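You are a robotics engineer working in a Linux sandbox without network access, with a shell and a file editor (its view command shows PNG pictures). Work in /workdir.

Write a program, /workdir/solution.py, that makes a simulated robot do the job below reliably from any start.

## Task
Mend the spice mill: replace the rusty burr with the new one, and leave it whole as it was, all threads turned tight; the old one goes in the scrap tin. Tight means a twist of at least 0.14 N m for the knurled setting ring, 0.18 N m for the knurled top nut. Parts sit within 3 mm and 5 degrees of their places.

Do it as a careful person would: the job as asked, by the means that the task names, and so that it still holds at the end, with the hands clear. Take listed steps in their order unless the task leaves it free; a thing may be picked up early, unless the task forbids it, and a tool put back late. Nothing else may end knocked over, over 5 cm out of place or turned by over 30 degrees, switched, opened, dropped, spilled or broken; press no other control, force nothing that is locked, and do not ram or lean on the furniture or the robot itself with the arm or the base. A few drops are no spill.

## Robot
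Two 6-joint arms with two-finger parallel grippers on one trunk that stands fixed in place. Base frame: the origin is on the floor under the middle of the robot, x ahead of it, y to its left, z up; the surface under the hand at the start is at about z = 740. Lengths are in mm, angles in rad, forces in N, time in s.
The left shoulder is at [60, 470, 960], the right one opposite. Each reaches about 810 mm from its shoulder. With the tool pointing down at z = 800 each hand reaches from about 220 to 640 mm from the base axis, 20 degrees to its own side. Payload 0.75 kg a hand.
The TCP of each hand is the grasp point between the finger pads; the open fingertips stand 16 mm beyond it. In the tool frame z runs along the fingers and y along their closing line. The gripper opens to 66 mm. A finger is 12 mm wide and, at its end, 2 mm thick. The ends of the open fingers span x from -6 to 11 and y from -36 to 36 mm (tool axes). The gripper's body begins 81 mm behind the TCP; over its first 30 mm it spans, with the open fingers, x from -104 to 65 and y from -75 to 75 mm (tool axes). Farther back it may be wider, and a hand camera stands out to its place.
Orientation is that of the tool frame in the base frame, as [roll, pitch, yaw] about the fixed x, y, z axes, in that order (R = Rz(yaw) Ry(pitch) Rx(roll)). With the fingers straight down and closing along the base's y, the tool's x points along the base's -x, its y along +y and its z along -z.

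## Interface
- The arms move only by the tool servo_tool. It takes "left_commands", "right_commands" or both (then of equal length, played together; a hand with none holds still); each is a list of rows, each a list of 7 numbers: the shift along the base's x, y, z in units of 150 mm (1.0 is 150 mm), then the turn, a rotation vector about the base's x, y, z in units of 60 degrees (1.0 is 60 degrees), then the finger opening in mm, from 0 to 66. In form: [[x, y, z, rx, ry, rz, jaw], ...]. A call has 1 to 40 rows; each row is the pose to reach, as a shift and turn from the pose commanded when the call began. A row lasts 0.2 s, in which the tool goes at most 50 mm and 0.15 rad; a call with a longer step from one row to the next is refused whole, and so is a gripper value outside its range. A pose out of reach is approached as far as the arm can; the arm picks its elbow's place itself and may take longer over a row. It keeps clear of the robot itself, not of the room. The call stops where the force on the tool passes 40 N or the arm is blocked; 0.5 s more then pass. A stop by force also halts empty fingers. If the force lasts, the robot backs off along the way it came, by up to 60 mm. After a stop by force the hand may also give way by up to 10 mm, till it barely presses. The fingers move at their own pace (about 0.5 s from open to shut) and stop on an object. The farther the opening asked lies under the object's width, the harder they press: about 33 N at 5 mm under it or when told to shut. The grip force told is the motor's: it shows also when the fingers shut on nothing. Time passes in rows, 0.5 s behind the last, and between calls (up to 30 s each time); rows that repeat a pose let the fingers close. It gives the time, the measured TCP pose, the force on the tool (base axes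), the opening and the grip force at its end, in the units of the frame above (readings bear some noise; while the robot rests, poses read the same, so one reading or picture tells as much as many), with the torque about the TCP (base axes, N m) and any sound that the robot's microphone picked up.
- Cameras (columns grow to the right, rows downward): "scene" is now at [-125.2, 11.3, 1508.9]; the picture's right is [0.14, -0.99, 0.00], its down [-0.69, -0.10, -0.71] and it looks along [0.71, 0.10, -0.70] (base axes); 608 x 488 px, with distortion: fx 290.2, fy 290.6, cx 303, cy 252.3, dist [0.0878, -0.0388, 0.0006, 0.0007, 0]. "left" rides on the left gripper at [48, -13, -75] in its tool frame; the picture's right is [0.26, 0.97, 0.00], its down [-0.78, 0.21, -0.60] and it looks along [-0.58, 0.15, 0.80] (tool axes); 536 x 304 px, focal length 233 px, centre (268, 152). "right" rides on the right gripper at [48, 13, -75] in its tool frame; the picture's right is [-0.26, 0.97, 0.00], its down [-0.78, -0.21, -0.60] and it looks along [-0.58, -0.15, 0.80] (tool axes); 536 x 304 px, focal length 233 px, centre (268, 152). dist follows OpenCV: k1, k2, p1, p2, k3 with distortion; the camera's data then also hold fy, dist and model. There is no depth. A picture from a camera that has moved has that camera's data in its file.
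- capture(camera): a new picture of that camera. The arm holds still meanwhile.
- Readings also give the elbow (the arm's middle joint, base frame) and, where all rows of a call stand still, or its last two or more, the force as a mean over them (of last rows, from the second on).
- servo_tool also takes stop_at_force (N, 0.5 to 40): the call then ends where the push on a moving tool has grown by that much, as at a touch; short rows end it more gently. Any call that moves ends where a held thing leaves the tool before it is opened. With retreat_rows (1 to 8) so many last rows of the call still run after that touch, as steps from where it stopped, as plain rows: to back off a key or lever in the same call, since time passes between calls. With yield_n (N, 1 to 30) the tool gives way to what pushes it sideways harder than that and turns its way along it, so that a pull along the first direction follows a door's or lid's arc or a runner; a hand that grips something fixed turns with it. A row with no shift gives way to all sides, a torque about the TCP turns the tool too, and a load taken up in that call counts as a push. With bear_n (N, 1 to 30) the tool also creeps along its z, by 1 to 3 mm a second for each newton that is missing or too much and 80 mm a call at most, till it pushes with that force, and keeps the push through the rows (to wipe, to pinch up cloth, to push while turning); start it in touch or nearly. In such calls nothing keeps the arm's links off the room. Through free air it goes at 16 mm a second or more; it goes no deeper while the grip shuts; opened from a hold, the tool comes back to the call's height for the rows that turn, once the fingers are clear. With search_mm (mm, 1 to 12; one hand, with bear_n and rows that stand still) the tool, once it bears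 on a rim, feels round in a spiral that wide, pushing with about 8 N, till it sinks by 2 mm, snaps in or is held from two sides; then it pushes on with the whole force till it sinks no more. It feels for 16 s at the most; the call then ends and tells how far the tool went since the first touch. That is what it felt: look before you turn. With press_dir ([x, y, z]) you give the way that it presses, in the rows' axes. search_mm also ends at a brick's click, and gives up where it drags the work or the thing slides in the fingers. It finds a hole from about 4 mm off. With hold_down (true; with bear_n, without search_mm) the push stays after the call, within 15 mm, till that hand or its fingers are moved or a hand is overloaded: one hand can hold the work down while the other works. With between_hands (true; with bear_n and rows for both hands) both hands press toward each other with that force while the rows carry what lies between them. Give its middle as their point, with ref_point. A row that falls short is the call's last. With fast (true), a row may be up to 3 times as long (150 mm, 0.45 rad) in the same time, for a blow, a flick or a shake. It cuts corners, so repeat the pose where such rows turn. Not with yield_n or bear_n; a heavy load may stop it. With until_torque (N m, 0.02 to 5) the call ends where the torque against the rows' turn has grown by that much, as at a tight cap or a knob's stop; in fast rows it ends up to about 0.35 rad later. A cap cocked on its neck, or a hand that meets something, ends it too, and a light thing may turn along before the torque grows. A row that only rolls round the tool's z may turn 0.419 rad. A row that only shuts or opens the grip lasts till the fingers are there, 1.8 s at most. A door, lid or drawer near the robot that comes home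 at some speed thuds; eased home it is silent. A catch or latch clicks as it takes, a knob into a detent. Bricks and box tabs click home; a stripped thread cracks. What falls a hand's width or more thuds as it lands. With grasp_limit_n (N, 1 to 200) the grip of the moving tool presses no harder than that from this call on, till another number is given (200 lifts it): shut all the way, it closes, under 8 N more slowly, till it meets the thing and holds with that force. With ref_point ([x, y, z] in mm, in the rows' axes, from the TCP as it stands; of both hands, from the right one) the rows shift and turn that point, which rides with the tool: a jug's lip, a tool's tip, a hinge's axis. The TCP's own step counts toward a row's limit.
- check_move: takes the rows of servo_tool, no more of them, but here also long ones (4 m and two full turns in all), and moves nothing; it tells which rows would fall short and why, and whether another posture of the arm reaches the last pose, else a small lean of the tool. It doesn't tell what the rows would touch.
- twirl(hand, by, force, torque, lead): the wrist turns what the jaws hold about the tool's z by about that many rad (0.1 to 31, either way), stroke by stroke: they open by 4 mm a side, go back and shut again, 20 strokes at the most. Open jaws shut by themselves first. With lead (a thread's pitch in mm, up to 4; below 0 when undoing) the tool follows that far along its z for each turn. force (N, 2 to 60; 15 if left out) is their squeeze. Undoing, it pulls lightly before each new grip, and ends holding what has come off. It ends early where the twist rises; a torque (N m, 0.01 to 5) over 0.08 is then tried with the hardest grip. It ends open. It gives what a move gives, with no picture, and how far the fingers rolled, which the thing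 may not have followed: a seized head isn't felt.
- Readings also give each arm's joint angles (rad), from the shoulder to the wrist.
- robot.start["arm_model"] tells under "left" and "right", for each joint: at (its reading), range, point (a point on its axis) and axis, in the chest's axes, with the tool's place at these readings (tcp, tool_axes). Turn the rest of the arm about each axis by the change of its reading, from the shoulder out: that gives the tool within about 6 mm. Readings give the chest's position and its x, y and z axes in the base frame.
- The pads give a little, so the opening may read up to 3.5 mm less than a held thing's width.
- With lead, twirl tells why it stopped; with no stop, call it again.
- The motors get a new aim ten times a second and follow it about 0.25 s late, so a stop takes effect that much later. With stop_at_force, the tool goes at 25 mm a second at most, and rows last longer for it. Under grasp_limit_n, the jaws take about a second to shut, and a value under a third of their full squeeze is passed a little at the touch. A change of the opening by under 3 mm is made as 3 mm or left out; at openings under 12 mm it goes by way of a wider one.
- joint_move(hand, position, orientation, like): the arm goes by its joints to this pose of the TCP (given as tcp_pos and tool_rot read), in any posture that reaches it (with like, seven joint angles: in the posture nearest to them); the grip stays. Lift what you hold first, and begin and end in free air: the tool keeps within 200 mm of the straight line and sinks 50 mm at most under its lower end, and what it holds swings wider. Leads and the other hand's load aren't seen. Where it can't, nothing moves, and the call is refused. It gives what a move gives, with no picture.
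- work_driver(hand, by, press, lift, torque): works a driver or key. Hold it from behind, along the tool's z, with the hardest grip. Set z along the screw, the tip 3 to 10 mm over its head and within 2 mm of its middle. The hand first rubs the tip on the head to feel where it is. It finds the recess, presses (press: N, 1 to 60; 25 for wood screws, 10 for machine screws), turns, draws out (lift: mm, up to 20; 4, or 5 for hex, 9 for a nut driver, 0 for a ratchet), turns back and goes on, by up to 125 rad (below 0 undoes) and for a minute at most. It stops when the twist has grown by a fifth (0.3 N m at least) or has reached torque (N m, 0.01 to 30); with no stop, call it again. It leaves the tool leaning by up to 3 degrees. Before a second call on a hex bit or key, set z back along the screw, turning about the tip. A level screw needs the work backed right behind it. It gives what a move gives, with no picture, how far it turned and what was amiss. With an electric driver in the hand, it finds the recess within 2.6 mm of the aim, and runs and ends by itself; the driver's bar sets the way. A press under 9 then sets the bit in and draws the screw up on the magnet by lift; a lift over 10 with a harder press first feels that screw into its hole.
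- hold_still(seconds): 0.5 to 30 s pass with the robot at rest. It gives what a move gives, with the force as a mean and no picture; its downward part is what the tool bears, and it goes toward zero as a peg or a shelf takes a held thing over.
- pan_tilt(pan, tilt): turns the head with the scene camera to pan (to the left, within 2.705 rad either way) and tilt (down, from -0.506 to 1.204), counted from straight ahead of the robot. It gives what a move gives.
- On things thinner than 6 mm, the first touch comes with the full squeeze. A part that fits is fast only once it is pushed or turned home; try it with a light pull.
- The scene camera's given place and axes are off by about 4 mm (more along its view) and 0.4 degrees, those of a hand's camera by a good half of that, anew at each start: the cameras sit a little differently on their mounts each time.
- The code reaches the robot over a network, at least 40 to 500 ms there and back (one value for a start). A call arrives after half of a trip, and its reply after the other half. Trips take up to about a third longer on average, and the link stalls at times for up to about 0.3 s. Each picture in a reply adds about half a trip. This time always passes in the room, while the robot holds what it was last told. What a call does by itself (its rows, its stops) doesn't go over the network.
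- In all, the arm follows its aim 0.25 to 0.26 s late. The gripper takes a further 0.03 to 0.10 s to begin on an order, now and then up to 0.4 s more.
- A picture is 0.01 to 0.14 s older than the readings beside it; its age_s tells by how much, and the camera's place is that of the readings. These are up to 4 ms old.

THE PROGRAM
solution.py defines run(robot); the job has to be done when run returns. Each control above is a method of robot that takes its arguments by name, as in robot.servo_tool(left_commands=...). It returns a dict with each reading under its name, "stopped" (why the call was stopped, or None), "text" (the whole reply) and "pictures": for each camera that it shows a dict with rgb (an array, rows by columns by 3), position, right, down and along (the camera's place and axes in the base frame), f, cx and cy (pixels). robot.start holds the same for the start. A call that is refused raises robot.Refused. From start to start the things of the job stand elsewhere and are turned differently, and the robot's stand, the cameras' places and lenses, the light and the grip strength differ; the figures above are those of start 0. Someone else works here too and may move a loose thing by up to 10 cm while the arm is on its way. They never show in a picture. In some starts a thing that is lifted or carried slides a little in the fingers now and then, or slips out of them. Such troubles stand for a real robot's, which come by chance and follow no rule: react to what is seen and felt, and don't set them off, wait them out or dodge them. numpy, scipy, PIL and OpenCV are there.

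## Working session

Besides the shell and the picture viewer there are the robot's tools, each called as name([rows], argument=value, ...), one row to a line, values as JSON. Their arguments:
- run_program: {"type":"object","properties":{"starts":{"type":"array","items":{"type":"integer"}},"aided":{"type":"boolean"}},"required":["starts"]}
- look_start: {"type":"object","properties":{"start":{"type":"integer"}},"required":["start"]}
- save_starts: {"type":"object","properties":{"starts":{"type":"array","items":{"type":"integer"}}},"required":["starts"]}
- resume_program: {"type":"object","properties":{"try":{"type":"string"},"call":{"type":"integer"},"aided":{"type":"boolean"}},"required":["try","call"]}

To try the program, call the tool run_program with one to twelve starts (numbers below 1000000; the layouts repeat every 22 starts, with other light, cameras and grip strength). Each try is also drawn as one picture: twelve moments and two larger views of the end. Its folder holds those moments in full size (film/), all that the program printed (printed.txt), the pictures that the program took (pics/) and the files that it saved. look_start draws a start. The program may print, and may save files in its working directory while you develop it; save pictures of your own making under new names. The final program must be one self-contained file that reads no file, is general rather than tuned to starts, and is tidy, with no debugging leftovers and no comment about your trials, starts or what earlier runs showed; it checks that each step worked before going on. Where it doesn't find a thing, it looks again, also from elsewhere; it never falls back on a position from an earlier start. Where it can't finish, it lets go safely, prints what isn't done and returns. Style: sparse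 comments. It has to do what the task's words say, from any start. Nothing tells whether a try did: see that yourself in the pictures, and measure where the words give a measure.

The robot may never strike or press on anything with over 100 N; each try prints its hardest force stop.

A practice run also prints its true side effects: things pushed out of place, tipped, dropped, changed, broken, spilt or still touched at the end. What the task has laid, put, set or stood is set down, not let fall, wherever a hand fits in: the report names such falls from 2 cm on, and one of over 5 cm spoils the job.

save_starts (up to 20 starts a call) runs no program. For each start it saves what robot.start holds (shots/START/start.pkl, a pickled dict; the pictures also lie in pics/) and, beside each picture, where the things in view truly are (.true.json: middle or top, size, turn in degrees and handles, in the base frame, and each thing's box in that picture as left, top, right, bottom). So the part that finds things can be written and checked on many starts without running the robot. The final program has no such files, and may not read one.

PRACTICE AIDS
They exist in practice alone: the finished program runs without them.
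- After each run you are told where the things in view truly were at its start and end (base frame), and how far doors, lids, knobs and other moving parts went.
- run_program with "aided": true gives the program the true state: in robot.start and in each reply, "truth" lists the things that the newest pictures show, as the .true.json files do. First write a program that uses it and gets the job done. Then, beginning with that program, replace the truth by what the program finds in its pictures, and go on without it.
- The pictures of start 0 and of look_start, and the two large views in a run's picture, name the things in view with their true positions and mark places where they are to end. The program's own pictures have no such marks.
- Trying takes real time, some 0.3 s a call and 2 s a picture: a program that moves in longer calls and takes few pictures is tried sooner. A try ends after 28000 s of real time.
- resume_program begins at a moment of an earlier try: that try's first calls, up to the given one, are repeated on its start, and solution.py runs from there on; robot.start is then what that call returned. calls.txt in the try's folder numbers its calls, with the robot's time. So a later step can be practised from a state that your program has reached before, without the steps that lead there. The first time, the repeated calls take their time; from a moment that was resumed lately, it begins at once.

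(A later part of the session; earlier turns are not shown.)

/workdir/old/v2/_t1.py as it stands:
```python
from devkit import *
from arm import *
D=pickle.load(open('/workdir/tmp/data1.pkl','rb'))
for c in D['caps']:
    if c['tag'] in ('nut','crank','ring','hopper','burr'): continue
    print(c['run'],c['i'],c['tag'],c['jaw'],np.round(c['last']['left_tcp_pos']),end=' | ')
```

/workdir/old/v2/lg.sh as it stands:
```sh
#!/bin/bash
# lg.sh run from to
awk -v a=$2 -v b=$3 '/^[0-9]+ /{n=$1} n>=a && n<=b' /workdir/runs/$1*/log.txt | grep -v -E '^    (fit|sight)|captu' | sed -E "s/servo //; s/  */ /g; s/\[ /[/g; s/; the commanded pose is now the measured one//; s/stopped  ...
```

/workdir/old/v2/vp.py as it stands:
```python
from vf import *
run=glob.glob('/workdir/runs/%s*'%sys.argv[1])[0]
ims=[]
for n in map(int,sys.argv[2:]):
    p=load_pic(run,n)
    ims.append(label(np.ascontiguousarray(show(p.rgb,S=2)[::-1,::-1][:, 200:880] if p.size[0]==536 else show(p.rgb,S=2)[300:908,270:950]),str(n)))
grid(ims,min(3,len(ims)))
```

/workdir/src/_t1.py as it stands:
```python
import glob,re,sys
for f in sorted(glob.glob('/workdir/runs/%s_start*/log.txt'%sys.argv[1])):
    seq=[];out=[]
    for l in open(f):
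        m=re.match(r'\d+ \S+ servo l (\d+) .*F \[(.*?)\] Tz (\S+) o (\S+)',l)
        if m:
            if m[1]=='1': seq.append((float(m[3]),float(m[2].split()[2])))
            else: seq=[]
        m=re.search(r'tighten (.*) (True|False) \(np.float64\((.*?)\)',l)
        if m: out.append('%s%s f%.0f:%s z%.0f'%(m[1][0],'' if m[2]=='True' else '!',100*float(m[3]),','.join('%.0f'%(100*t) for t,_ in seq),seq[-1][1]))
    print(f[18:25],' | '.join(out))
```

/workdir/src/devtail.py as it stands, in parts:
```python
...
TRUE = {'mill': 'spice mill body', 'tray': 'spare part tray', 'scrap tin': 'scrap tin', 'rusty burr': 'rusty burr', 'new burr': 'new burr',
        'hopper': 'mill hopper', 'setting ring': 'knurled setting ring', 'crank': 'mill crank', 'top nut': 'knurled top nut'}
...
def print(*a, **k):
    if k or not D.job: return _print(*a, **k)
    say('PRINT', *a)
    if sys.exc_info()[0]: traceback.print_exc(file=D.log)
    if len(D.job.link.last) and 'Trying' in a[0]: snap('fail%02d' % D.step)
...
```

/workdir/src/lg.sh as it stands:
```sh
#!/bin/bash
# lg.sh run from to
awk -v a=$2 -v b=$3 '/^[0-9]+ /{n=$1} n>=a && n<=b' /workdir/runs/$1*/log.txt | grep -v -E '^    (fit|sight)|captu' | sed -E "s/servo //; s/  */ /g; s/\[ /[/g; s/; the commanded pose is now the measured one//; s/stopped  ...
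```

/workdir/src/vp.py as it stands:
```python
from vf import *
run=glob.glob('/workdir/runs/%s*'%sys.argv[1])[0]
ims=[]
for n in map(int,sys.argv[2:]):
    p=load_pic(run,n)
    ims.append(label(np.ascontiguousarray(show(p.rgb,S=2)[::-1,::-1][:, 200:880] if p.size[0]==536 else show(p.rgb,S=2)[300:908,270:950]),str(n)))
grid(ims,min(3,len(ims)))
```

run_program(starts=[57,54,66,67,68,69,70,71,72,73,74,75], aided=true)

```text
start 57: the program ran to its end; ended at 1440 s after 916 calls; force stops 0; side effects: none; picture: runs/051_start57/film.png
truly, at the start (base frame, mm): spice mill body middle [484.0, 169.0, 826.0], turned -56.0 degrees; new burr middle [444.0, -88.0, 761.0], turned -86.0 degrees; mill hopper middle [485.0, 170.0, 850.0], turned -56.0 degrees; mill crank middle [463.0, 203.0, 907.0], turned -56.0 degrees; knurled setting ring middle [485.0, 170.0, 884.0], turned -56.0 degrees; knurled top nut middle [485.0, 170.0, 910.0], turned -56.0 degrees; rusty burr middle [485.0, 170.0, 827.0], turned -56.0 degrees; scrap tin top [621.0, -165.0, 744.0], turned -79.0 degrees; spare part tray middle [444.0, -88.0, 746.0], turned -86.0 degrees
truly, at the end (base frame, mm): spice mill body middle [484.0, 169.0, 826.0], turned -57.0 degrees; new burr middle [484.0, 170.0, 827.0], turned -56.0 degrees; mill hopper middle [484.0, 169.0, 850.0], turned -58.0 degrees; mill crank middle [462.0, 203.0, 907.0], turned -56.0 degrees; knurled setting ring middle [484.0, 170.0, 884.0], turned -150.0 degrees; knurled top nut middle [484.0, 170.0, 910.0], turned -99.0 degrees; rusty burr middle [625.0, -166.0, 761.0], turned -97.0 degrees; scrap tin top [621.0, -165.0, 744.0], turned -79.0 degrees; small yellow t-shirt middle [562.0, 491.0, 774.0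], its own corners (two of the hem, then the upper outer ends) [[562.0, 422.0, 742.0], [562.0, 479.0, 741.0], [656.0, 520.0, 741.0], [480.0, 432.0, 745.0]], the middle of its top edge [567.0, 582.0, 741.0], 21% lying open
#156 270s PRINT Trying to take off the top nut: the top nut left the fingers.
#171 289s FOUND search top nut [403.0 368.6 740.0] yaw 0.0 tilt 0.0 TRUE#171 [405.0, 371.0] foot 740.0 yaw -51.0 tilt 0
#347 553s FOUND search rusty burr [311.1 133.2 740.0] yaw 0.0 tilt 0.0 TRUE#347 [313.0, 134.0] foot 740.0 yaw -70.0 tilt 0
#358 575s FOUND shift left rusty burr take [316. 134. 779.] [ 0.  0. -1.] side 0.00 put [384.  50. 779.] [ 0.  0. -1.] tilt 0
#388 623s FOUND search rusty burr [381.9 49.9 740.0] yaw 0.0 tilt 0.0 TRUE#388 [385.0, 52.0] foot 740.0 yaw -68.0 tilt 0
#424 675s PRINT Trying to fetch the new burr: the new burr left the fingers.
#434 686s FOUND search new burr [436.3 -90.2 744.0] yaw 4.7 tilt 0.0 TRUE#434 [440.0, -87.0] foot 744.0 yaw -80.0 tilt 0
#446 704s PRINT Trying to fetch the new burr: the new burr left the fingers.
#456 716s FOUND search new burr [439.0 -84.2 744.0] yaw 4.9 tilt 0.0 TRUE#456 [442.0, -81.0] foot 744.0 yaw -86.0 tilt 0
#585 897s PRINT Trying to fit the setting ring: the setting ring left the fingers.
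#599 919s FOUND search setting ring [287.9 -20.8 740.0] yaw 0.0 tilt 0.0 TRUE#599 [292.0, -21.0] foot 740.0 yaw -2.0 tilt 0
#604 928s FOUND shift left setting ring take [292. -21. 758.] [ 0.  0. -1.] side 0.00 put [343. 283. 758.] [ 0.  0. -1.] tilt 0
#614 946s PRINT Trying to fit the setting ring: the setting ring left the fingers.
#628 968s FOUND search setting ring [286.8 -23.8 740.0] yaw 0.0 tilt 0.0 TRUE#628 [292.0, -24.0] foot 740.0 yaw -3.0 tilt 0
#633 977s FOUND shift left setting ring take [283. -24. 758.] [-0.  0. -1.] side 0.00 put [343. 283. 758.] [ 0.  0. -1.] tilt 0
#662 1029s FOUND search setting ring [339.2 280.8 740.0] yaw 0.0 tilt 0.0 TRUE#662 [342.0, 282.0] foot 740.0 yaw -147.0 tilt 0
#916 1440s PRINT The mill is mended.

start 54: the program ran to its end; ended at 1300 s after 774 calls; force stops 0; side effects: none; picture: runs/051_start54/film.png
truly, at the start (base frame, mm): spice mill body middle [455.0, 133.0, 826.0], turned -97.0 degrees; new burr middle [481.0, -171.0, 761.0], turned -72.0 degrees; mill hopper middle [456.0, 133.0, 850.0], turned -97.0 degrees; mill crank middle [461.0, 173.0, 907.0], turned -97.0 degrees; knurled setting ring middle [456.0, 133.0, 884.0], turned -97.0 degrees; knurled top nut middle [456.0, 133.0, 910.0], turned -97.0 degrees; rusty burr middle [456.0, 133.0, 827.0], turned -97.0 degrees; scrap tin top [688.0, -143.0, 744.0], turned -106.0 degrees; spare part tray middle [481.0, -171.0, 746.0], turned -72.0 degrees
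truly, at the end (base frame, mm): spice mill body middle [454.0, 133.0, 826.0], turned -99.0 degrees; new burr middle [455.0, 133.0, 827.0], turned -38.0 degrees; mill hopper middle [455.0, 133.0, 850.0], turned -99.0 degrees; mill crank middle [460.0, 172.0, 907.0], turned -99.0 degrees; knurled setting ring middle [454.0, 132.0, 884.0], turned 49.0 degrees; knurled top nut middle [454.0, 132.0, 910.0], turned -164.0 degrees; rusty burr middle [685.0, -139.0, 761.0], turned -149.0 degrees; scrap tin top [688.0, -143.0, 744.0], turned -106.0 degrees; small yellow t-shirt middle [612.0, 491.0, 774.0], its own corners (two of the hem, then the upper outer ends) [[612.0, 422.0, 742.0], [612.0, 479.0, 741.0], [706.0, 520.0, 741.0], [530.0, 432.0, 745.0]], the middle of its top edge [617.0, 582.0, 741.0], 21% lying open; spare part tray middle [481.0, -171.0, 746.0], turned -72.0 degrees
#774 1300s PRINT The mill is mended.

start 66: the program ran to its end; ended at 1410 s after 754 calls; force stops 0; side effects: none; picture: runs/051_start66/film.png
truly, at the start (base frame, mm): spice mill body middle [511.0, 243.0, 826.0], turned -152.0 degrees; new burr middle [437.0, -10.0, 761.0], turned -116.0 degrees; mill hopper middle [512.0, 243.0, 850.0], turned -152.0 degrees; mill crank middle [547.0, 261.0, 907.0], turned -152.0 degrees; knurled setting ring middle [512.0, 243.0, 884.0], turned -152.0 degrees; knurled top nut middle [512.0, 243.0, 910.0], turned -152.0 degrees; rusty burr middle [512.0, 243.0, 827.0], turned -152.0 degrees; scrap tin top [614.0, -81.0, 744.0], turned -111.0 degrees; spare part tray middle [437.0, -10.0, 746.0], turned -116.0 degrees
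truly, at the end (base frame, mm): spice mill body middle [511.0, 243.0, 826.0], turned -152.0 degrees; mill hopper middle [511.0, 242.0, 850.0], turned -153.0 degrees; mill crank middle [547.0, 261.0, 907.0], turned -153.0 degrees; knurled setting ring middle [511.0, 243.0, 884.0], turned -159.0 degrees; knurled top nut middle [511.0, 243.0, 910.0], turned 97.0 degrees; rusty burr middle [618.0, -78.0, 761.0], turned 148.0 degrees; scrap tin top [614.0, -81.0, 744.0], turned -111.0 degrees; small yellow t-shirt middle [562.0, 591.0, 774.0], its own corners (two of the hem, then the upper outer ends) [[562.0, 522.0, 742.0], [562.0, 579.0, 741.0], [656.0, 620.0, 741.0], [480.0, 532.0, 745.0]], the middle of its top edge [567.0, 682.0, 741.0], 21% lying open
#572 1065s PRINT Trying to fit the top nut: the top nut left the fingers.
#586 1086s FOUND search top nut [436.5 430.3 740.0] yaw 0.0 tilt 0.0 TRUE#586 [436.0, 428.0] foot 740.0 yaw 157.0 tilt 0
#754 1410s PRINT The mill is mended.

start 67: the program ran to its end; ended at 1373 s after 778 calls; force stops 0; side effects: none; picture: runs/051_start67/film.png
truly, at the start (base frame, mm): spice mill body middle [456.0, 97.0, 826.0], turned -78.0 degrees; new burr middle [387.0, -68.0, 761.0], turned -97.0 degrees; mill hopper middle [457.0, 97.0, 850.0], turned -78.0 degrees; mill crank middle [449.0, 136.0, 907.0], turned -78.0 degrees; knurled setting ring middle [457.0, 97.0, 884.0], turned -78.0 degrees; knurled top nut middle [457.0, 97.0, 910.0], turned -78.0 degrees; rusty burr middle [457.0, 97.0, 827.0], turned -78.0 degrees; scrap tin top [601.0, -96.0, 744.0], turned -104.0 degrees; spare part tray middle [387.0, -68.0, 746.0], turned -97.0 degrees; small yellow t-shirt middle [562.0, 541.0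, 774.0], its own corners (two of the hem, then the upper outer ends) [[562.0, 472.0, 742.0], [562.0, 529.0, 741.0], [656.0, 570.0, 741.0], [480.0, 482.0, 745.0]], the middle of its top edge [567.0, 632.0, 741.0], 21% lying open
truly, at the end (base frame, mm): spice mill body middle [453.0, 102.0, 826.0], turned -80.0 degrees; new burr middle [454.0, 102.0, 827.0], turned 157.0 degrees; mill hopper middle [454.0, 101.0, 850.0], turned -81.0 degrees; mill crank middle [447.0, 141.0, 907.0], turned -80.0 degrees; knurled setting ring middle [454.0, 102.0, 884.0], turned 63.0 degrees; knurled top nut middle [454.0, 102.0, 910.0], turned 170.0 degrees; rusty burr middle [605.0, -92.0, 761.0], turned -114.0 degrees; scrap tin top [601.0, -96.0, 744.0], turned -104.0 degrees; small yellow t-shirt middle [562.0, 541.0, 774.0], its own corners (two of the hem, then the upper outer ends) [[562.0, 472.0, 742.0], [562.0, 529.0, 741.0], [656.0, 570.0, 741.0], [480.0, 482.0, 745.0]], the middle of its top edge [567.0, 632.0, 741.0], 21% lying open
#778 1373s PRINT The mill is mended.

start 68: the program ran to its end; ended at 1610 s after 763 calls; force stops 0; side effects: none; picture: runs/051_start68/film.png
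truly, at the start (base frame, mm): spice mill body middle [547.0, 230.0, 826.0], turned -64.0 degrees; new burr middle [397.0, -30.0, 761.0], turned -93.0 degrees; mill hopper middle [548.0, 230.0, 850.0], turned -64.0 degrees; mill crank middle [530.0, 266.0, 907.0], turned -64.0 degrees; knurled setting ring middle [548.0, 230.0, 884.0], turned -64.0 degrees; knurled top nut middle [548.0, 230.0, 910.0], turned -64.0 degrees; rusty burr middle [548.0, 230.0, 827.0], turned -64.0 degrees; scrap tin top [605.0, -85.0, 744.0], turned -90.0 degrees; spare part tray middle [397.0, -30.0, 746.0], turned -93.0 degrees
truly, at the end (base frame, mm): spice mill body middle [547.0, 230.0, 826.0], turned -64.0 degrees; mill hopper middle [548.0, 231.0, 850.0], turned -65.0 degrees; mill crank middle [531.0, 267.0, 907.0], turned -66.0 degrees; knurled setting ring middle [547.0, 231.0, 884.0], turned 57.0 degrees; knurled top nut middle [547.0, 231.0, 910.0], turned -166.0 degrees; rusty burr middle [613.0, -79.0, 761.0], turned -118.0 degrees; scrap tin top [605.0, -85.0, 744.0], turned -90.0 degrees; small yellow t-shirt middle [562.0, 591.0, 774.0], its own corners (two of the hem, then the upper outer ends) [[562.0, 522.0, 742.0], [562.0, 579.0, 741.0], [656.0, 620.0, 741.0], [480.0, 532.0, 745.0]], the middle of its top edge [567.0, 682.0, 741.0], 21% lying open
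#763 1609s PRINT The mill is mended.

start 69: the program ran to its end; ended at 1299 s after 741 calls; force stops 0; side effects: none; picture: runs/051_start69/film.png
truly, at the start (base frame, mm): spice mill body middle [456.0, 102.0, 826.0], turned -109.0 degrees; new burr middle [439.0, -86.0, 761.0], turned -94.0 degrees; mill hopper middle [457.0, 102.0, 850.0], turned -109.0 degrees; mill crank middle [470.0, 140.0, 907.0], turned -109.0 degrees; knurled setting ring middle [457.0, 102.0, 884.0], turned -109.0 degrees; knurled top nut middle [457.0, 102.0, 910.0], turned -109.0 degrees; rusty burr middle [457.0, 102.0, 827.0], turned -109.0 degrees; scrap tin top [685.0, -142.0, 744.0], turned -79.0 degrees; spare part tray middle [439.0, -86.0, 746.0], turned -94.0 degrees
truly, at the end (base frame, mm): spice mill body middle [443.0, 98.0, 826.0], turned -123.0 degrees; new burr middle [443.0, 98.0, 827.0], turned 176.0 degrees; mill hopper middle [443.0, 97.0, 850.0], turned -123.0 degrees; mill crank middle [465.0, 131.0, 907.0], turned -124.0 degrees; knurled setting ring middle [444.0, 97.0, 884.0], turned 27.0 degrees; knurled top nut middle [444.0, 97.0, 910.0], turned 159.0 degrees; rusty burr middle [688.0, -141.0, 761.0], turned 3.0 degrees; scrap tin top [685.0, -142.0, 744.0], turned -79.0 degrees; small yellow t-shirt middle [612.0, 491.0, 774.0], its own corners (two of the hem, then the upper outer ends) [[612.0, 422.0, 742.0], [612.0, 479.0, 741.0], [706.0, 520.0, 741.0], [530.0, 432.0, 745.0]], the middle of its top edge [617.0, 582.0, 741.0], 21% lying open
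#337 576s FOUND shift left rusty burr take [322.  71. 779.] [-0. -0. -1.] side 0.00 put [305. -76. 779.] [ 0.  0. -1.] tilt 0
#367 636s FOUND search rusty burr [306.0 -78.5 740.0] yaw 0.0 tilt 0.0 TRUE#367 [296.0, -79.0] foot 740.0 yaw 86.0 tilt 0
#741 1299s PRINT The mill is mended.

start 70: the program ran to its end; ended at 875 s after 564 calls; force stops 0; side effects: none; picture: runs/051_start70/film.png
truly, at the start (base frame, mm): spice mill body middle [499.0, 115.0, 826.0], turned -138.0 degrees; new burr middle [493.0, -155.0, 761.0], turned -62.0 degrees; mill hopper middle [500.0, 115.0, 850.0], turned -138.0 degrees; mill crank middle [529.0, 142.0, 907.0], turned -138.0 degrees; knurled setting ring middle [500.0, 115.0, 884.0], turned -138.0 degrees; knurled top nut middle [500.0, 115.0, 910.0], turned -138.0 degrees; rusty burr middle [500.0, 115.0, 827.0], turned -138.0 degrees; scrap tin top [705.0, -235.0, 744.0], turned -90.0 degrees; spare part tray middle [493.0, -155.0, 746.0], turned -62.0 degrees
truly, at the end (base frame, mm): spice mill body middle [499.0, 115.0, 826.0], turned -138.0 degrees; new burr middle [494.0, -154.0, 761.0], turned -62.0 degrees; mill hopper middle [500.0, 115.0, 850.0], turned -137.0 degrees; mill crank middle [454.0, 388.0, 756.0], turned -111.0 degrees; knurled setting ring middle [483.0, 126.0, 849.0], turned 66.0 degrees; knurled top nut middle [306.0, -9.0, 749.0], turned 56.0 degrees; scrap tin top [705.0, -235.0, 744.0], turned -90.0 degrees
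#248 425s PRINT Trying to take off the setting ring: the setting ring left the fingers.
#305 509s PRINT Trying to take off the setting ring: the setting ring is not to be seen.
#353 576s PRINT Trying to take off the setting ring: the setting ring is not to be seen.
#387 622s PRINT Trying to take off the setting ring: the setting ring is not to be seen.
#421 668s PRINT Trying to take off the setting ring: the setting ring is not to be seen.
#469 738s PRINT Trying to take off the setting ring: the setting ring is not to be seen.
#517 807s PRINT Trying to take off the setting ring: the setting ring is not to be seen.
#559 868s PRINT Trying to take off the setting ring: the setting ring is not to be seen.
#564 875s PRINT Not done: take off the setting ring; take off the hopper; take off the rusty burr; put the rusty burr in the scrap tin; fetch the new burr; fit the new burr; fit the hopper; set the ho

start 71: the program ran to its end; ended at 1376 s after 701 calls; force stops 0; side effects: none; picture: runs/051_start71/film.png
truly, at the start (base frame, mm): spice mill body middle [412.0, 86.0, 826.0], turned -54.0 degrees; new burr middle [447.0, -111.0, 761.0], turned -107.0 degrees; mill hopper middle [413.0, 86.0, 850.0], turned -54.0 degrees; mill crank middle [389.0, 118.0, 907.0], turned -54.0 degrees; knurled setting ring middle [413.0, 86.0, 884.0], turned -54.0 degrees; knurled top nut middle [413.0, 86.0, 910.0], turned -54.0 degrees; rusty burr middle [413.0, 86.0, 827.0], turned -54.0 degrees; scrap tin top [608.0, -106.0, 744.0], turned -90.0 degrees; spare part tray middle [447.0, -111.0, 746.0], turned -107.0 degrees
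truly, at the end (base frame, mm): spice mill body middle [409.0, 86.0, 826.0], turned -57.0 degrees; new burr middle [409.0, 86.0, 827.0], turned -75.0 degrees; mill hopper middle [409.0, 86.0, 850.0], turned -58.0 degrees; mill crank middle [389.0, 120.0, 907.0], turned -59.0 degrees; knurled setting ring middle [409.0, 86.0, 884.0], turned 89.0 degrees; knurled top nut middle [409.0, 86.0, 910.0], turned -169.0 degrees; rusty burr middle [610.0, -103.0, 761.0], turned 2.0 degrees; scrap tin top [608.0, -106.0, 744.0], turned -90.0 degrees; small yellow t-shirt middle [562.0, 541.0, 774.0], its own corners (two of the hem, then the upper outer ends) [[562.0, 472.0, 742.0], [562.0, 529.0, 741.0], [656.0, 570.0, 741.0], [480.0, 482.0, 745.0]], the middle of its top edge [567.0, 632.0, 741.0], 21% lying open; spare part tray middle [448.0, -110.0, 746.0], turned -107.0 degrees
#543 1053s PRINT Trying to fit the crank: the crank does not go down the spindle.
#701 1376s PRINT The mill is mended.

start 72: the program ran to its end; ended at 1596 s after 895 calls; force stops 0; side effects: none; picture: runs/051_start72/film.png
truly, at the start (base frame, mm): spice mill body middle [501.0, 172.0, 826.0], turned -133.0 degrees; new burr middle [481.0, -91.0, 761.0], turned -63.0 degrees; mill hopper middle [501.0, 172.0, 850.0], turned -133.0 degrees; mill crank middle [528.0, 201.0, 907.0], turned -133.0 degrees; knurled setting ring middle [501.0, 172.0, 884.0], turned -133.0 degrees; knurled top nut middle [501.0, 172.0, 910.0], turned -133.0 degrees; rusty burr middle [501.0, 172.0, 827.0], turned -133.0 degrees; scrap tin top [655.0, -135.0, 744.0], turned -90.0 degrees; spare part tray middle [481.0, -91.0, 746.0], turned -63.0 degrees
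truly, at the end (base frame, mm): spice mill body middle [500.0, 172.0, 826.0], turned -133.0 degrees; mill hopper middle [501.0, 171.0, 850.0], turned -134.0 degrees; mill crank middle [527.0, 201.0, 907.0], turned -132.0 degrees; knurled setting ring middle [501.0, 171.0, 884.0], turned 15.0 degrees; knurled top nut middle [501.0, 171.0, 910.0], turned 143.0 degrees; rusty burr middle [657.0, -135.0, 761.0], turned -162.0 degrees; scrap tin top [655.0, -135.0, 744.0], turned -90.0 degrees; small yellow t-shirt middle [612.0, 541.0, 774.0], its own corners (two of the hem, then the upper outer ends) [[612.0, 472.0, 742.0], [612.0, 529.0, 741.0], [706.0, 570.0, 741.0], [530.0, 482.0, 745.0]], the middle of its top edge [617.0, 632.0, 741.0], 21% lying open
#303 532s PRINT Trying to take off the rusty burr: the rusty burr left the fingers.
#316 550s FOUND search rusty burr* [399.6 142.6 740.0] yaw 26.2 tilt 0.0 TRUE#316 [409.0, 140.0] foot 721.0 yaw 82.0 tilt 111
#330 576s FOUND shift left rusty burr* take [407. 146. 763.] [ 0.01  0.   -1.  ] side 0.00 put [611. 280. 763.] [ 0.  0. -1.] tilt 112
#361 631s FOUND search rusty burr* [622.4 281.0 740.0] yaw -176.9 tilt 0.0 TRUE#361 [630.0, 278.0] foot 721.0 yaw -131.0 tilt 111
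#366 641s FOUND shift left rusty burr* take [610. 280. 764.] [ 0.29  0.02 -0.96] side 0.00 put [345. 127. 781.] [ 0.    0.68 -0.73] tilt 52
#380 668s PRINT Trying to put the rusty burr in the scrap tin: the rusty burr left the fingers.
#393 688s FOUND search rusty burr* [236.7 204.1 740.0] yaw -20.0 tilt 0.0 TRUE#393 [249.0, 202.0] foot 721.0 yaw -98.0 tilt 111
#407 714s FOUND shift left rusty burr* take [244. 203. 771.] [-0.29  0.03 -0.96] side 0.00 put [353.  92. 778.] [ 0.78  0.   -0.62] tilt 45
#436 770s FOUND search rusty burr [349.4 98.9 740.0] yaw 0.0 tilt 0.0 TRUE#436 [359.0, 97.0] foot 740.0 yaw -119.0 tilt 0
#449 795s PRINT Trying to put the rusty burr in the scrap tin: the rusty burr left the fingers.
#463 815s FOUND search rusty burr [346.2 98.2 740.0] yaw 0.0 tilt 0.0 TRUE#463 [356.0, 96.0] foot 740.0 yaw -122.0 tilt 0
#690 1198s PRINT Trying to fit the crank: the crank left the fingers.
#704 1216s FOUND search crank [380.1 426.4 740.0] yaw -101.6 tilt 0.0 TRUE#704 [399.0, 465.0] foot 740.0 yaw -100.0 tilt 0
#895 1596s PRINT The mill is mended.

start 73: the program ran to its end; ended at 1413 s after 756 calls; force stops 0; side effects: none; picture: runs/051_start73/film.png
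truly, at the start (base frame, mm): spice mill body middle [392.0, 25.0, 826.0], turned -93.0 degrees; new burr middle [421.0, -158.0, 761.0], turned -101.0 degrees; mill hopper middle [393.0, 25.0, 850.0], turned -93.0 degrees; mill crank middle [395.0, 65.0, 907.0], turned -93.0 degrees; knurled setting ring middle [393.0, 25.0, 884.0], turned -93.0 degrees; knurled top nut middle [393.0, 25.0, 910.0], turned -93.0 degrees; rusty burr middle [393.0, 25.0, 827.0], turned -93.0 degrees; scrap tin top [598.0, -180.0, 744.0], turned -112.0 degrees; spare part tray middle [421.0, -158.0, 746.0], turned -101.0 degrees
truly, at the end (base frame, mm): spice mill body middle [389.0, 24.0, 826.0], turned -96.0 degrees; new burr middle [389.0, 24.0, 827.0], turned 173.0 degrees; mill hopper middle [389.0, 24.0, 850.0], turned -97.0 degrees; mill crank middle [393.0, 64.0, 907.0], turned -94.0 degrees; knurled setting ring middle [389.0, 24.0, 884.0], turned 36.0 degrees; knurled top nut middle [389.0, 24.0, 910.0], turned 173.0 degrees; rusty burr middle [602.0, -176.0, 761.0], turned -21.0 degrees; scrap tin top [599.0, -180.0, 744.0], turned -112.0 degrees; small yellow t-shirt middle [562.0, 491.0, 774.0], its own corners (two of the hem, then the upper outer ends) [[562.0, 422.0, 742.0], [562.0, 479.0, 741.0], [656.0, 520.0, 741.0], [480.0, 432.0, 745.0]], the middle of its top edge [567.0, 582.0, 741.0], 21% lying open; spare part tray middle [422.0, -157.0, 746.0], turned -101.0 degrees
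#542 988s PRINT Trying to fit the crank: the crank left the fingers.
#556 1009s FOUND search crank [378.9 340.9 740.0] yaw -63.1 tilt 0.0 TRUE#556 [360.0, 379.0] foot 740.0 yaw -64.0 tilt 0
#756 1412s PRINT The mill is mended.

start 74: the program ran to its end; ended at 1463 s after 782 calls; force stops 0; side effects: none; picture: runs/051_start74/film.png
truly, at the start (base frame, mm): spice mill body middle [523.0, 166.0, 826.0], turned -109.0 degrees; new burr middle [409.0, -59.0, 761.0], turned -99.0 degrees; mill hopper middle [523.0, 166.0, 850.0], turned -109.0 degrees; mill crank middle [537.0, 203.0, 907.0], turned -109.0 degrees; knurled setting ring middle [523.0, 166.0, 884.0], turned -109.0 degrees; knurled top nut middle [523.0, 166.0, 910.0], turned -109.0 degrees; scrap tin top [606.0, -135.0, 744.0], turned -103.0 degrees; spare part tray middle [409.0, -59.0, 746.0], turned -99.0 degrees
truly, at the end (base frame, mm): spice mill body middle [523.0, 166.0, 826.0], turned -109.0 degrees; new burr middle [523.0, 165.0, 827.0], turned -82.0 degrees; mill hopper middle [523.0, 166.0, 850.0], turned -110.0 degrees; mill crank middle [538.0, 202.0, 907.0], turned -112.0 degrees; knurled setting ring middle [523.0, 165.0, 884.0], turned 34.0 degrees; knurled top nut middle [523.0, 165.0, 910.0], turned 138.0 degrees; rusty burr middle [609.0, -135.0, 761.0], turned 97.0 degrees; scrap tin top [606.0, -135.0, 744.0], turned -103.0 degrees; small yellow t-shirt middle [562.0, 541.0, 774.0], its own corners (two of the hem, then the upper outer ends) [[562.0, 472.0, 742.0], [562.0, 529.0, 741.0], [656.0, 570.0, 741.0], [480.0, 482.0, 745.0]], the middle of its top edge [567.0, 632.0, 741.0], 21% lying open
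#335 611s FOUND search rusty burr [408.0 193.7 740.0] yaw 0.0 tilt 0.0 TRUE#335 [408.0, 194.0] foot 740.0 yaw -112.0 tilt 0
#348 639s FOUND shift left rusty burr take [410. 199. 779.] [-0.  0. -1.] side 0.00 put [369.  95. 779.] [ 0.  0. -1.] tilt 0
#378 695s FOUND search rusty burr [365.1 93.5 740.0] yaw 0.0 tilt 0.0 TRUE#378 [364.0, 94.0] foot 740.0 yaw 126.0 tilt 0
#651 1194s PRINT Trying to fit the top nut: the top nut does not catch its thread.
#782 1462s PRINT The mill is mended.

start 75: the program ran to its end; ended at 1176 s after 726 calls; force stops 0; side effects: none; picture: runs/051_start75/film.png
truly, at the start (base frame, mm): spice mill body middle [469.0, 118.0, 826.0], turned -95.0 degrees; new burr middle [454.0, -152.0, 761.0], turned -109.0 degrees; mill hopper middle [470.0, 118.0, 850.0], turned -95.0 degrees; mill crank middle [473.0, 158.0, 907.0], turned -95.0 degrees; knurled setting ring middle [470.0, 118.0, 884.0], turned -95.0 degrees; knurled top nut middle [470.0, 118.0, 910.0], turned -95.0 degrees; rusty burr middle [470.0, 118.0, 827.0], turned -95.0 degrees; scrap tin top [671.0, -146.0, 744.0], turned -92.0 degrees; spare part tray middle [454.0, -152.0, 746.0], turned -109.0 degrees
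truly, at the end (base frame, mm): spice mill body middle [467.0, 117.0, 826.0], turned -96.0 degrees; new burr middle [468.0, 117.0, 827.0], turned -153.0 degrees; mill hopper middle [467.0, 117.0, 850.0], turned -96.0 degrees; mill crank middle [471.0, 157.0, 907.0], turned -94.0 degrees; knurled setting ring middle [468.0, 117.0, 884.0], turned 55.0 degrees; knurled top nut middle [468.0, 117.0, 910.0], turned 176.0 degrees; rusty burr middle [674.0, -143.0, 761.0], turned -177.0 degrees; scrap tin top [671.0, -146.0, 744.0], turned -92.0 degrees; small yellow t-shirt middle [612.0, 491.0, 774.0], its own corners (two of the hem, then the upper outer ends) [[612.0, 422.0, 742.0], [612.0, 479.0, 741.0], [706.0, 520.0, 741.0], [530.0, 432.0, 745.0]], the middle of its top edge [617.0, 582.0, 741.0], 21% lying open; spare part tray middle [454.0, -152.0, 746.0], turned -109.0 degrees
#726 1176s PRINT The mill is mended.
```

```bash
cd /workdir/src; python _t1.py 051; grep -E "^#(24[0-9]|25[0-9]|26[0-2]) " ../runs/051_start70/out.txt | cut -c1-170; ./lg.sh 051_start70 243 258 130; grep inspected ../runs/051_start69/out.txt | sed -E 's/ inspected.*TRUE#[0-9]+//; s/foot 740.0//; s/tilt 0.*//' | tr '\n' ' '; python vp.py 051_start70 $(awk '$3=="s" && $4=="capture" && $1>248 && $1<262 {print $1}' ../runs/051_start70/calls.txt)
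```

```text
start54 s f6:26,27,67 z5 | t f4:9,17,19,21,29,28 z8 | t f7:16,24,24,27,32,34 z8 | t! f7:19,21,26,28,27 z7 | t f7:27,33,33,36 z5
start57 s f4:21,28,75 z6 | t f5:22,25,30,31,35 z5 | t f7:18,22,26,32,34,36 z5
start66 s f8:29,31,63 z8 | t f7:13,21,29,34,34 z5 | t! f7:20,21,24,23,32 z8 | t f7:25,33,35 z4
start67 s f4:26,28,67 z4 | t f8:19,26,27,17,25,32,32 z6 | t f7:15,21,25,27,33,30 z4 | t f7:28,31,35,40 z6
start68 s f5:26,25,64 z6 | t f5:28,34,33 z9 | t f7:15,18,27,28,33,33,34 z4 | t f7:19,26,23,32,30 z8
start69 s f6:19,23,28,27,7,63 z4 | t f7:17,19,23,29,33,33 z4
start70 
start71 s f6:28,31,66 z6 | t f8:25,33,36,35 z6
start72 s f6:42,69 z7 | t f5:20,24,31,30,34 z7 | t f7:24,25,33,32,35 z2
start73 s f6:24,30,67 z4 | t f8:33,35,37 z5 | t f7:23,20,26,32,30 z2
start74 s f4:25,26,66 z4 | t f6:28,30,30,32,43 z11
start75 s f4:28,27,61 z6 | t f8:24,29,30,34,44 z4 | t f7:20,22,24,31,34 z4
#245 421s loose True
#247 424s > stopped in row 2 (left hand): the held thing left the tool; the commanded pose is now the measured one
#248 425s PRINT Trying to take off the setting ring: the setting ring left the fingers.
#248 425s == step 5 take off the setting ring wall 682
#258 436s measure setting ring like 0.01 height 152.2 TRUE#258 [483.0, 126.0] foot 825.0 yaw 66.0 tilt 83
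#258 436s measure setting ring like 0.01 height 165.7 TRUE#258 [483.0, 126.0] foot 825.0 yaw 66.0 tilt 83
#258 436s measure setting ring like 0.02 height 148.0 TRUE#258 [483.0, 126.0] foot 825.0 yaw 66.0 tilt 83
243 416.2 l 2 p [504.8 116.2 902.7] j6 -2.69 F [2.7 -1.1 -0.6] Tz 0.0 o 34.6
 shut miss [1.7 -0.51 -1.86]
244 419.8 l 15 p [507.1 117.3 903.6] j6 2.68 F [4. -2.8 3.4] Tz -0.03 o 34.3
245 421.0 l 3 p [506.7 117.7 908.8] j6 2.69 F [1. 0.2 -3.5] Tz 0.05 o 34.3
 * #245 421s loose True
246 422.4 l 4 p [505.3 119.6 942.5] j6 2.71 F [-5.3 3.6 -2.2] Tz -0.03 o 34.3
247 423.9 l 2 p [503. 121.4 962.2] j6 2.71 F [-3.2 2.8 -1.4] Tz -0.03 o 0.0 STOP2: the held thing left the tool
 * #247 424s > STOP2: the held thing left the tool
248 424.7 anchor p [502. 122.1 963.6] j6 2.71 F [-2.2 1.9 -1.4] Tz -0.03 o 0.0
 * #248 425s PRINT Trying to take off the setting ring: the setting ring left the fingers.
 * #248 425s == step 5 take off the setting ring wall 682
249 425.8 l 2 p [501.2 122.4 960.1] j6 2.71 F [-0.2 -0.1 -1.4] Tz -0.01 o 19.1
250 426.6 anchor p [500.9 122.4 960.1] j6 2.71 F [1.4 -0.8 -0.3] Tz -0.01 o 19.1
251 427.5 r 1 p [335.6 -406.3 1053.8] j6 -0.02 F [1. 0.2 -1.1] Tz 0.0 o 66.0
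252 428.2 anchor p [334.8 -405.8 1054.2] j6 -0.02 F [0.2 0.7 0.5] Tz -0.03 o 66.0
253 431.2 l 11 p [500.1 122.6 962. ] j6 -1.10 F [-3.6 3.2 -1. ] Tz 0.06 o 19.1
254 433.0 l 4 p [505.6 133.1 973.4] j6 -1.11 F [3.3 -2.2 -0.4] Tz 0.0 o 65.7
256 434.9 l 6 p [504.2 134.7 974.4] j6 1.13 F [-0.8 0.3 -1.3] Tz -0.01 o 65.7
257 435.9 l 2 p [486.8 110.4 973.7] j6 1.14 F [-3.8 3.8 -1.7] Tz 0.0 o 65.7
 * #258 436s measure setting ring like 0.01 height 152.2 TRUE#258 [483.0, 126.0] foot 825.0 yaw 66.0 tilt 83
 * #258 436s measure setting ring like 0.01 height 165.7 TRUE#258 [483.0, 126.0] foot 825.0 yaw 66.0 tilt 83
 * #258 436s measure setting ring like 0.02 height 148.0 TRUE#258 [483.0, 126.0] foot 825.0 yaw 66.0 tilt 83
#88 159s [456.0, 102.0]  yaw -109.0  #183 328s [456.0, 102.0]  yaw -109.0  #212 372s [456.0, 102.0]  yaw -109.0  #271 471s [456.0, 102.0]  yaw -109.0  #299 509s [456.0, 102.0]  yaw -109.0  #424 729s [456.0, 102.0]  yaw -110.0  #458 786s [456.0, 102.0]  yaw -110.0  #495 846s [456.0, 102.0]  yaw -110.0  #505 862s [456.0, 102.0]  yaw -110.0  #573 975s [450.0, 100.0]  yaw -116.0  #607 1030s [450.0, 100.0]  yaw -116.0  #726 1272s [443.0, 98.0]  yaw -123.0  #735 1291s [443.0, 98.0]  yaw -123.0  
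```

View /workdir/tmp/m.png

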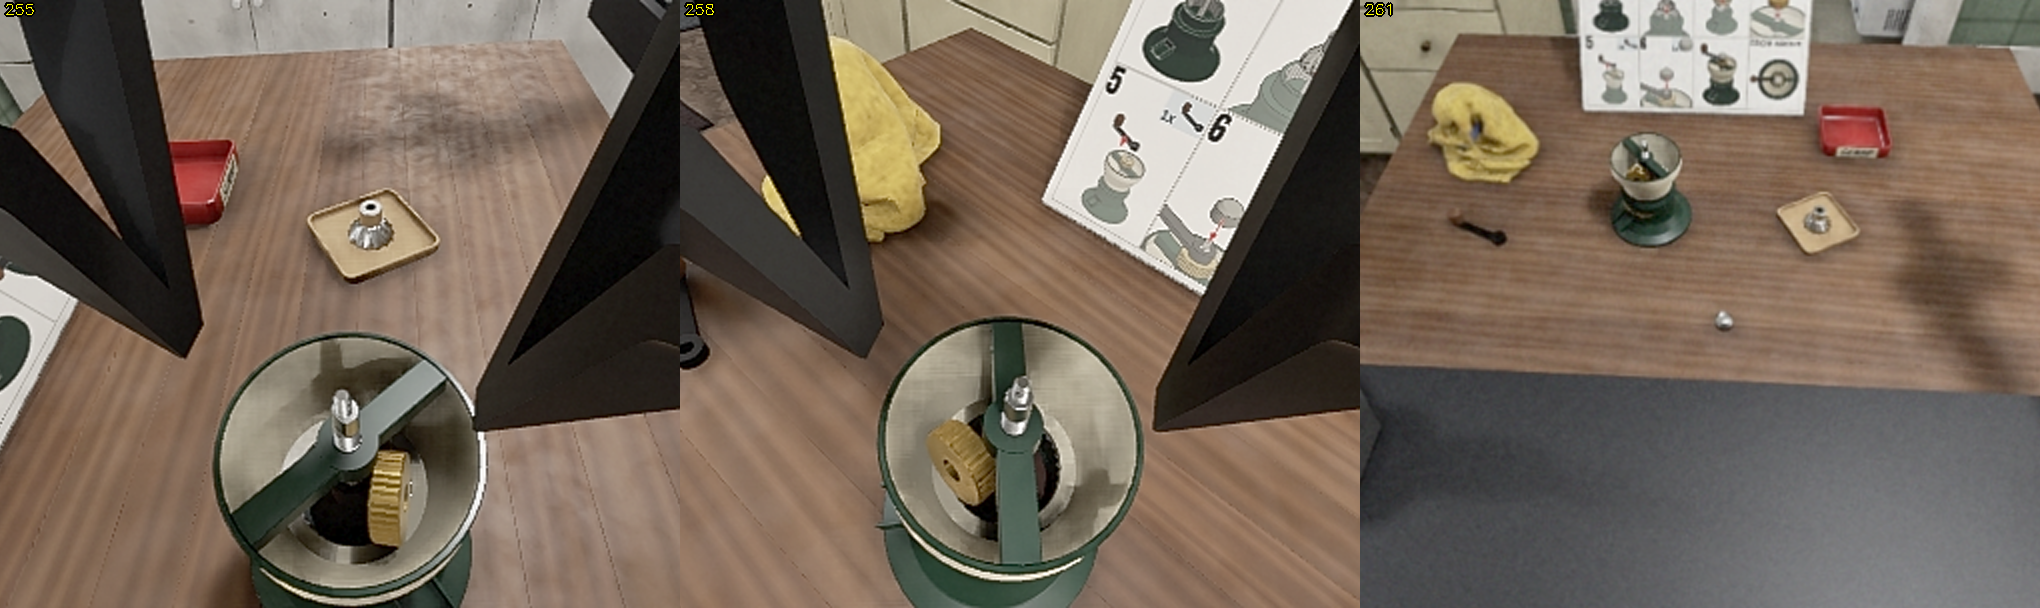

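```bash
cd /workdir/src; ./lg.sh 051_start69 553 566 120 | grep -v "shut miss"; ./lg.sh 051_start69 655 716 120 | grep -E "UT|l 1 p|tighten|l 1[0-9] .*o 2"
```

```text
553 947.1 l 3 p [463.3 104.6 898.7] j6 2.70 F [2. -1.1 -0.6] Tz 0.02 o 53.8
554 948.8 l 2 p [464.2 105.1 898.8] j6 2.70 F [1.8 -2.2 -0.2] Tz 0.0 o 35.1
555 952.4 l 18 UT p [460.8 99.7 898.6] j6 0.04 F [-1.3 -0.2 0.2] Tz -0.1 o 35.1 STOP11: the torque grew by the amount as
556 953.2 anchor p [460.7 99.6 898.6] j6 0.04 F [0.1 -1.3 -0.1] Tz -0.06 o 35.1
557 954.2 l 2 p [460.9 99.6 898.4] j6 0.04 F [0.1 -1.1 10.9] Tz -0.03 o 35.1
558 955.0 l 1 p [460.8 99.4 898.4] j6 -0.05 F [-0.3 -0.5 9.3] Tz 0.19 o 35.1
559 955.9 l 1 p [460.7 99.5 898.4] j6 -0.16 F [0.4 -0.3 8.3] Tz 0.23 o 35.1
560 956.7 l 1 p [460.5 99.4 898.4] j6 -0.27 F [-0.8 0.9 7.6] Tz 0.28 o 35.1
561 957.5 l 1 p [460.4 99. 898. ] j6 -0.38 F [0.7 -1. 3.2] Tz 0.27 o 35.1
562 958.3 l 1 p [460.2 98.9 897.8] j6 -0.50 F [-0.8 0.7 4.4] Tz 0.07 o 34.5
563 959.1 l 1 p [460.1 98.8 897.6] j6 -0.59 F [-1.6 1. 4.4] Tz 0.63 o 34.5
 * #563 959s tighten setting ring True (np.float64(0.06),) 0.395
 * #563 959s screwed setting ring left 0.0
564 960.4 l 2 p [459.3 98.6 897.7] j6 -0.59 F [-1.8 1. -0.4] Tz 0.02 o 53.4
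565 961.6 l 3 p [458.7 98.8 959.4] j6 -0.59 F [-0.8 0.6 -1.2] Tz -0.05 o 53.4
566 963.8 l 7 p [462.3 121. 974.9] j6 -1.12 F [3. -3.6 0.1] Tz 0.02 o 66.0
661 1154.0 l 18 UT p [455.3 100.8 925.5] j6 -2.69 F [-1.4 0. 0.2] Tz 0.04 o 24.4
671 1174.3 l 19 UT p [455.1 100.7 924.3] j6 -2.69 F [-0.7 0.3 0.1] Tz 0.06 o 24.8
679 1192.0 l 18 UT p [450.8 100. 921.4] j6 -2.69 F [-3.1 1.6 -0.6] Tz 0.11 o 24.9
689 1210.6 l 18 UT p [453.6 99.6 921.5] j6 -2.69 F [-0.7 -0.1 0. ] Tz 0.09 o 24.4
699 1230.4 l 18 UT p [453. 99.6 920.6] j6 -2.69 F [-0.2 0. 0.5] Tz 0.09 o 24.6
707 1243.2 l 18 UT p [455.5 102.7 919.5] j6 2.31 F [-1.9 1. 2.4] Tz -0.22 o 24.9 STOP3: the torque grew by the amount as
710 1246.0 l 1 p [455.8 102.8 919.3] j6 2.22 F [-0.1 -1.1 7.5] Tz 0.17 o 24.8
711 1246.8 l 1 p [456.2 103.5 919.1] j6 2.11 F [-1.4 1.2 3.4] Tz 0.19 o 24.5
712 1247.6 l 1 p [456.8 103.4 919.1] j6 2.00 F [0.6 -0.4 4.8] Tz 0.23 o 24.4
713 1248.4 l 1 p [457.2 103.4 919.1] j6 1.90 F [1.3 0.4 3.5] Tz 0.29 o 24.4
714 1249.3 l 1 p [457.5 103.4 919.2] j6 1.78 F [1.8 -1.1 2.6] Tz 0.33 o 24.4
715 1250.1 l 1 p [458.2 103.1 918.9] j6 1.67 F [2.9 -1.4 4.4] Tz 0.33 o 24.4
 * #715 1250s tighten top nut True (np.float64(0.07333333333333332),) 0.257
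```

```bash
cd /workdir/src; cat > _t2.py <<'E'
import glob,re,numpy as np
T={};F={}
for f in glob.glob('/workdir/runs/04[3-9]_start*/out.txt')+glob.glob('/workdir/runs/05*_start*/out.txt'):
    for l in open(f):
        m=re.match(r'#(\d+) \S+ recognise (\S+) (.*?) hint \[(.*?)\] \[(\S+) (\S+) .*TRUE#\d+ \[(\S+), (\S+)\] foot (\S+)',l)
        if m:
            name=m[3].strip('*'); d=np.hypot(float(m[5])-float(m[7]),float(m[6])-float(m[8]))
            (T if d<(60 if name=='crank' else 25) and float(m[9])<760 else F).setdefault(name,[]).append(float(m[2]))
for k in T: print(k,len(T[k]),'true low',sorted(T[k])[:6],'| false high',len(F.get(k,[])),sorted(F.get(k,[]))[-8:])
E
python _t2.py
```

```text
rusty burr 39 true low [0.42, 0.51, 0.54, 0.55, 0.55, 0.55] | false high 0 []
top nut 40 true low [0.47, 0.48, 0.48, 0.48, 0.51, 0.52] | false high 58 [0.38, 0.38, 0.39, 0.5, 0.52, 0.54, 0.55, 0.55]
crank 34 true low [0.32, 0.34, 0.52, 0.53, 0.54, 0.55] | false high 2 [0.13, 0.33]
new burr 31 true low [0.4, 0.43, 0.43, 0.43, 0.48, 0.53] | false high 11 [0.18, 0.19, 0.19, 0.2, 0.21, 0.23, 0.32, 0.32]
hopper 17 true low [0.22, 0.42, 0.43, 0.45, 0.45, 0.45] | false high 8 [-0.02, -0.02, -0.02, 0.03, 0.03, 0.06, 0.06, 0.17]
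setting ring 3 true low [0.64, 0.66, 0.69] | false high 17 [0.25, 0.33, 0.33, 0.33, 0.33, 0.33, 0.33, 0.33]
```

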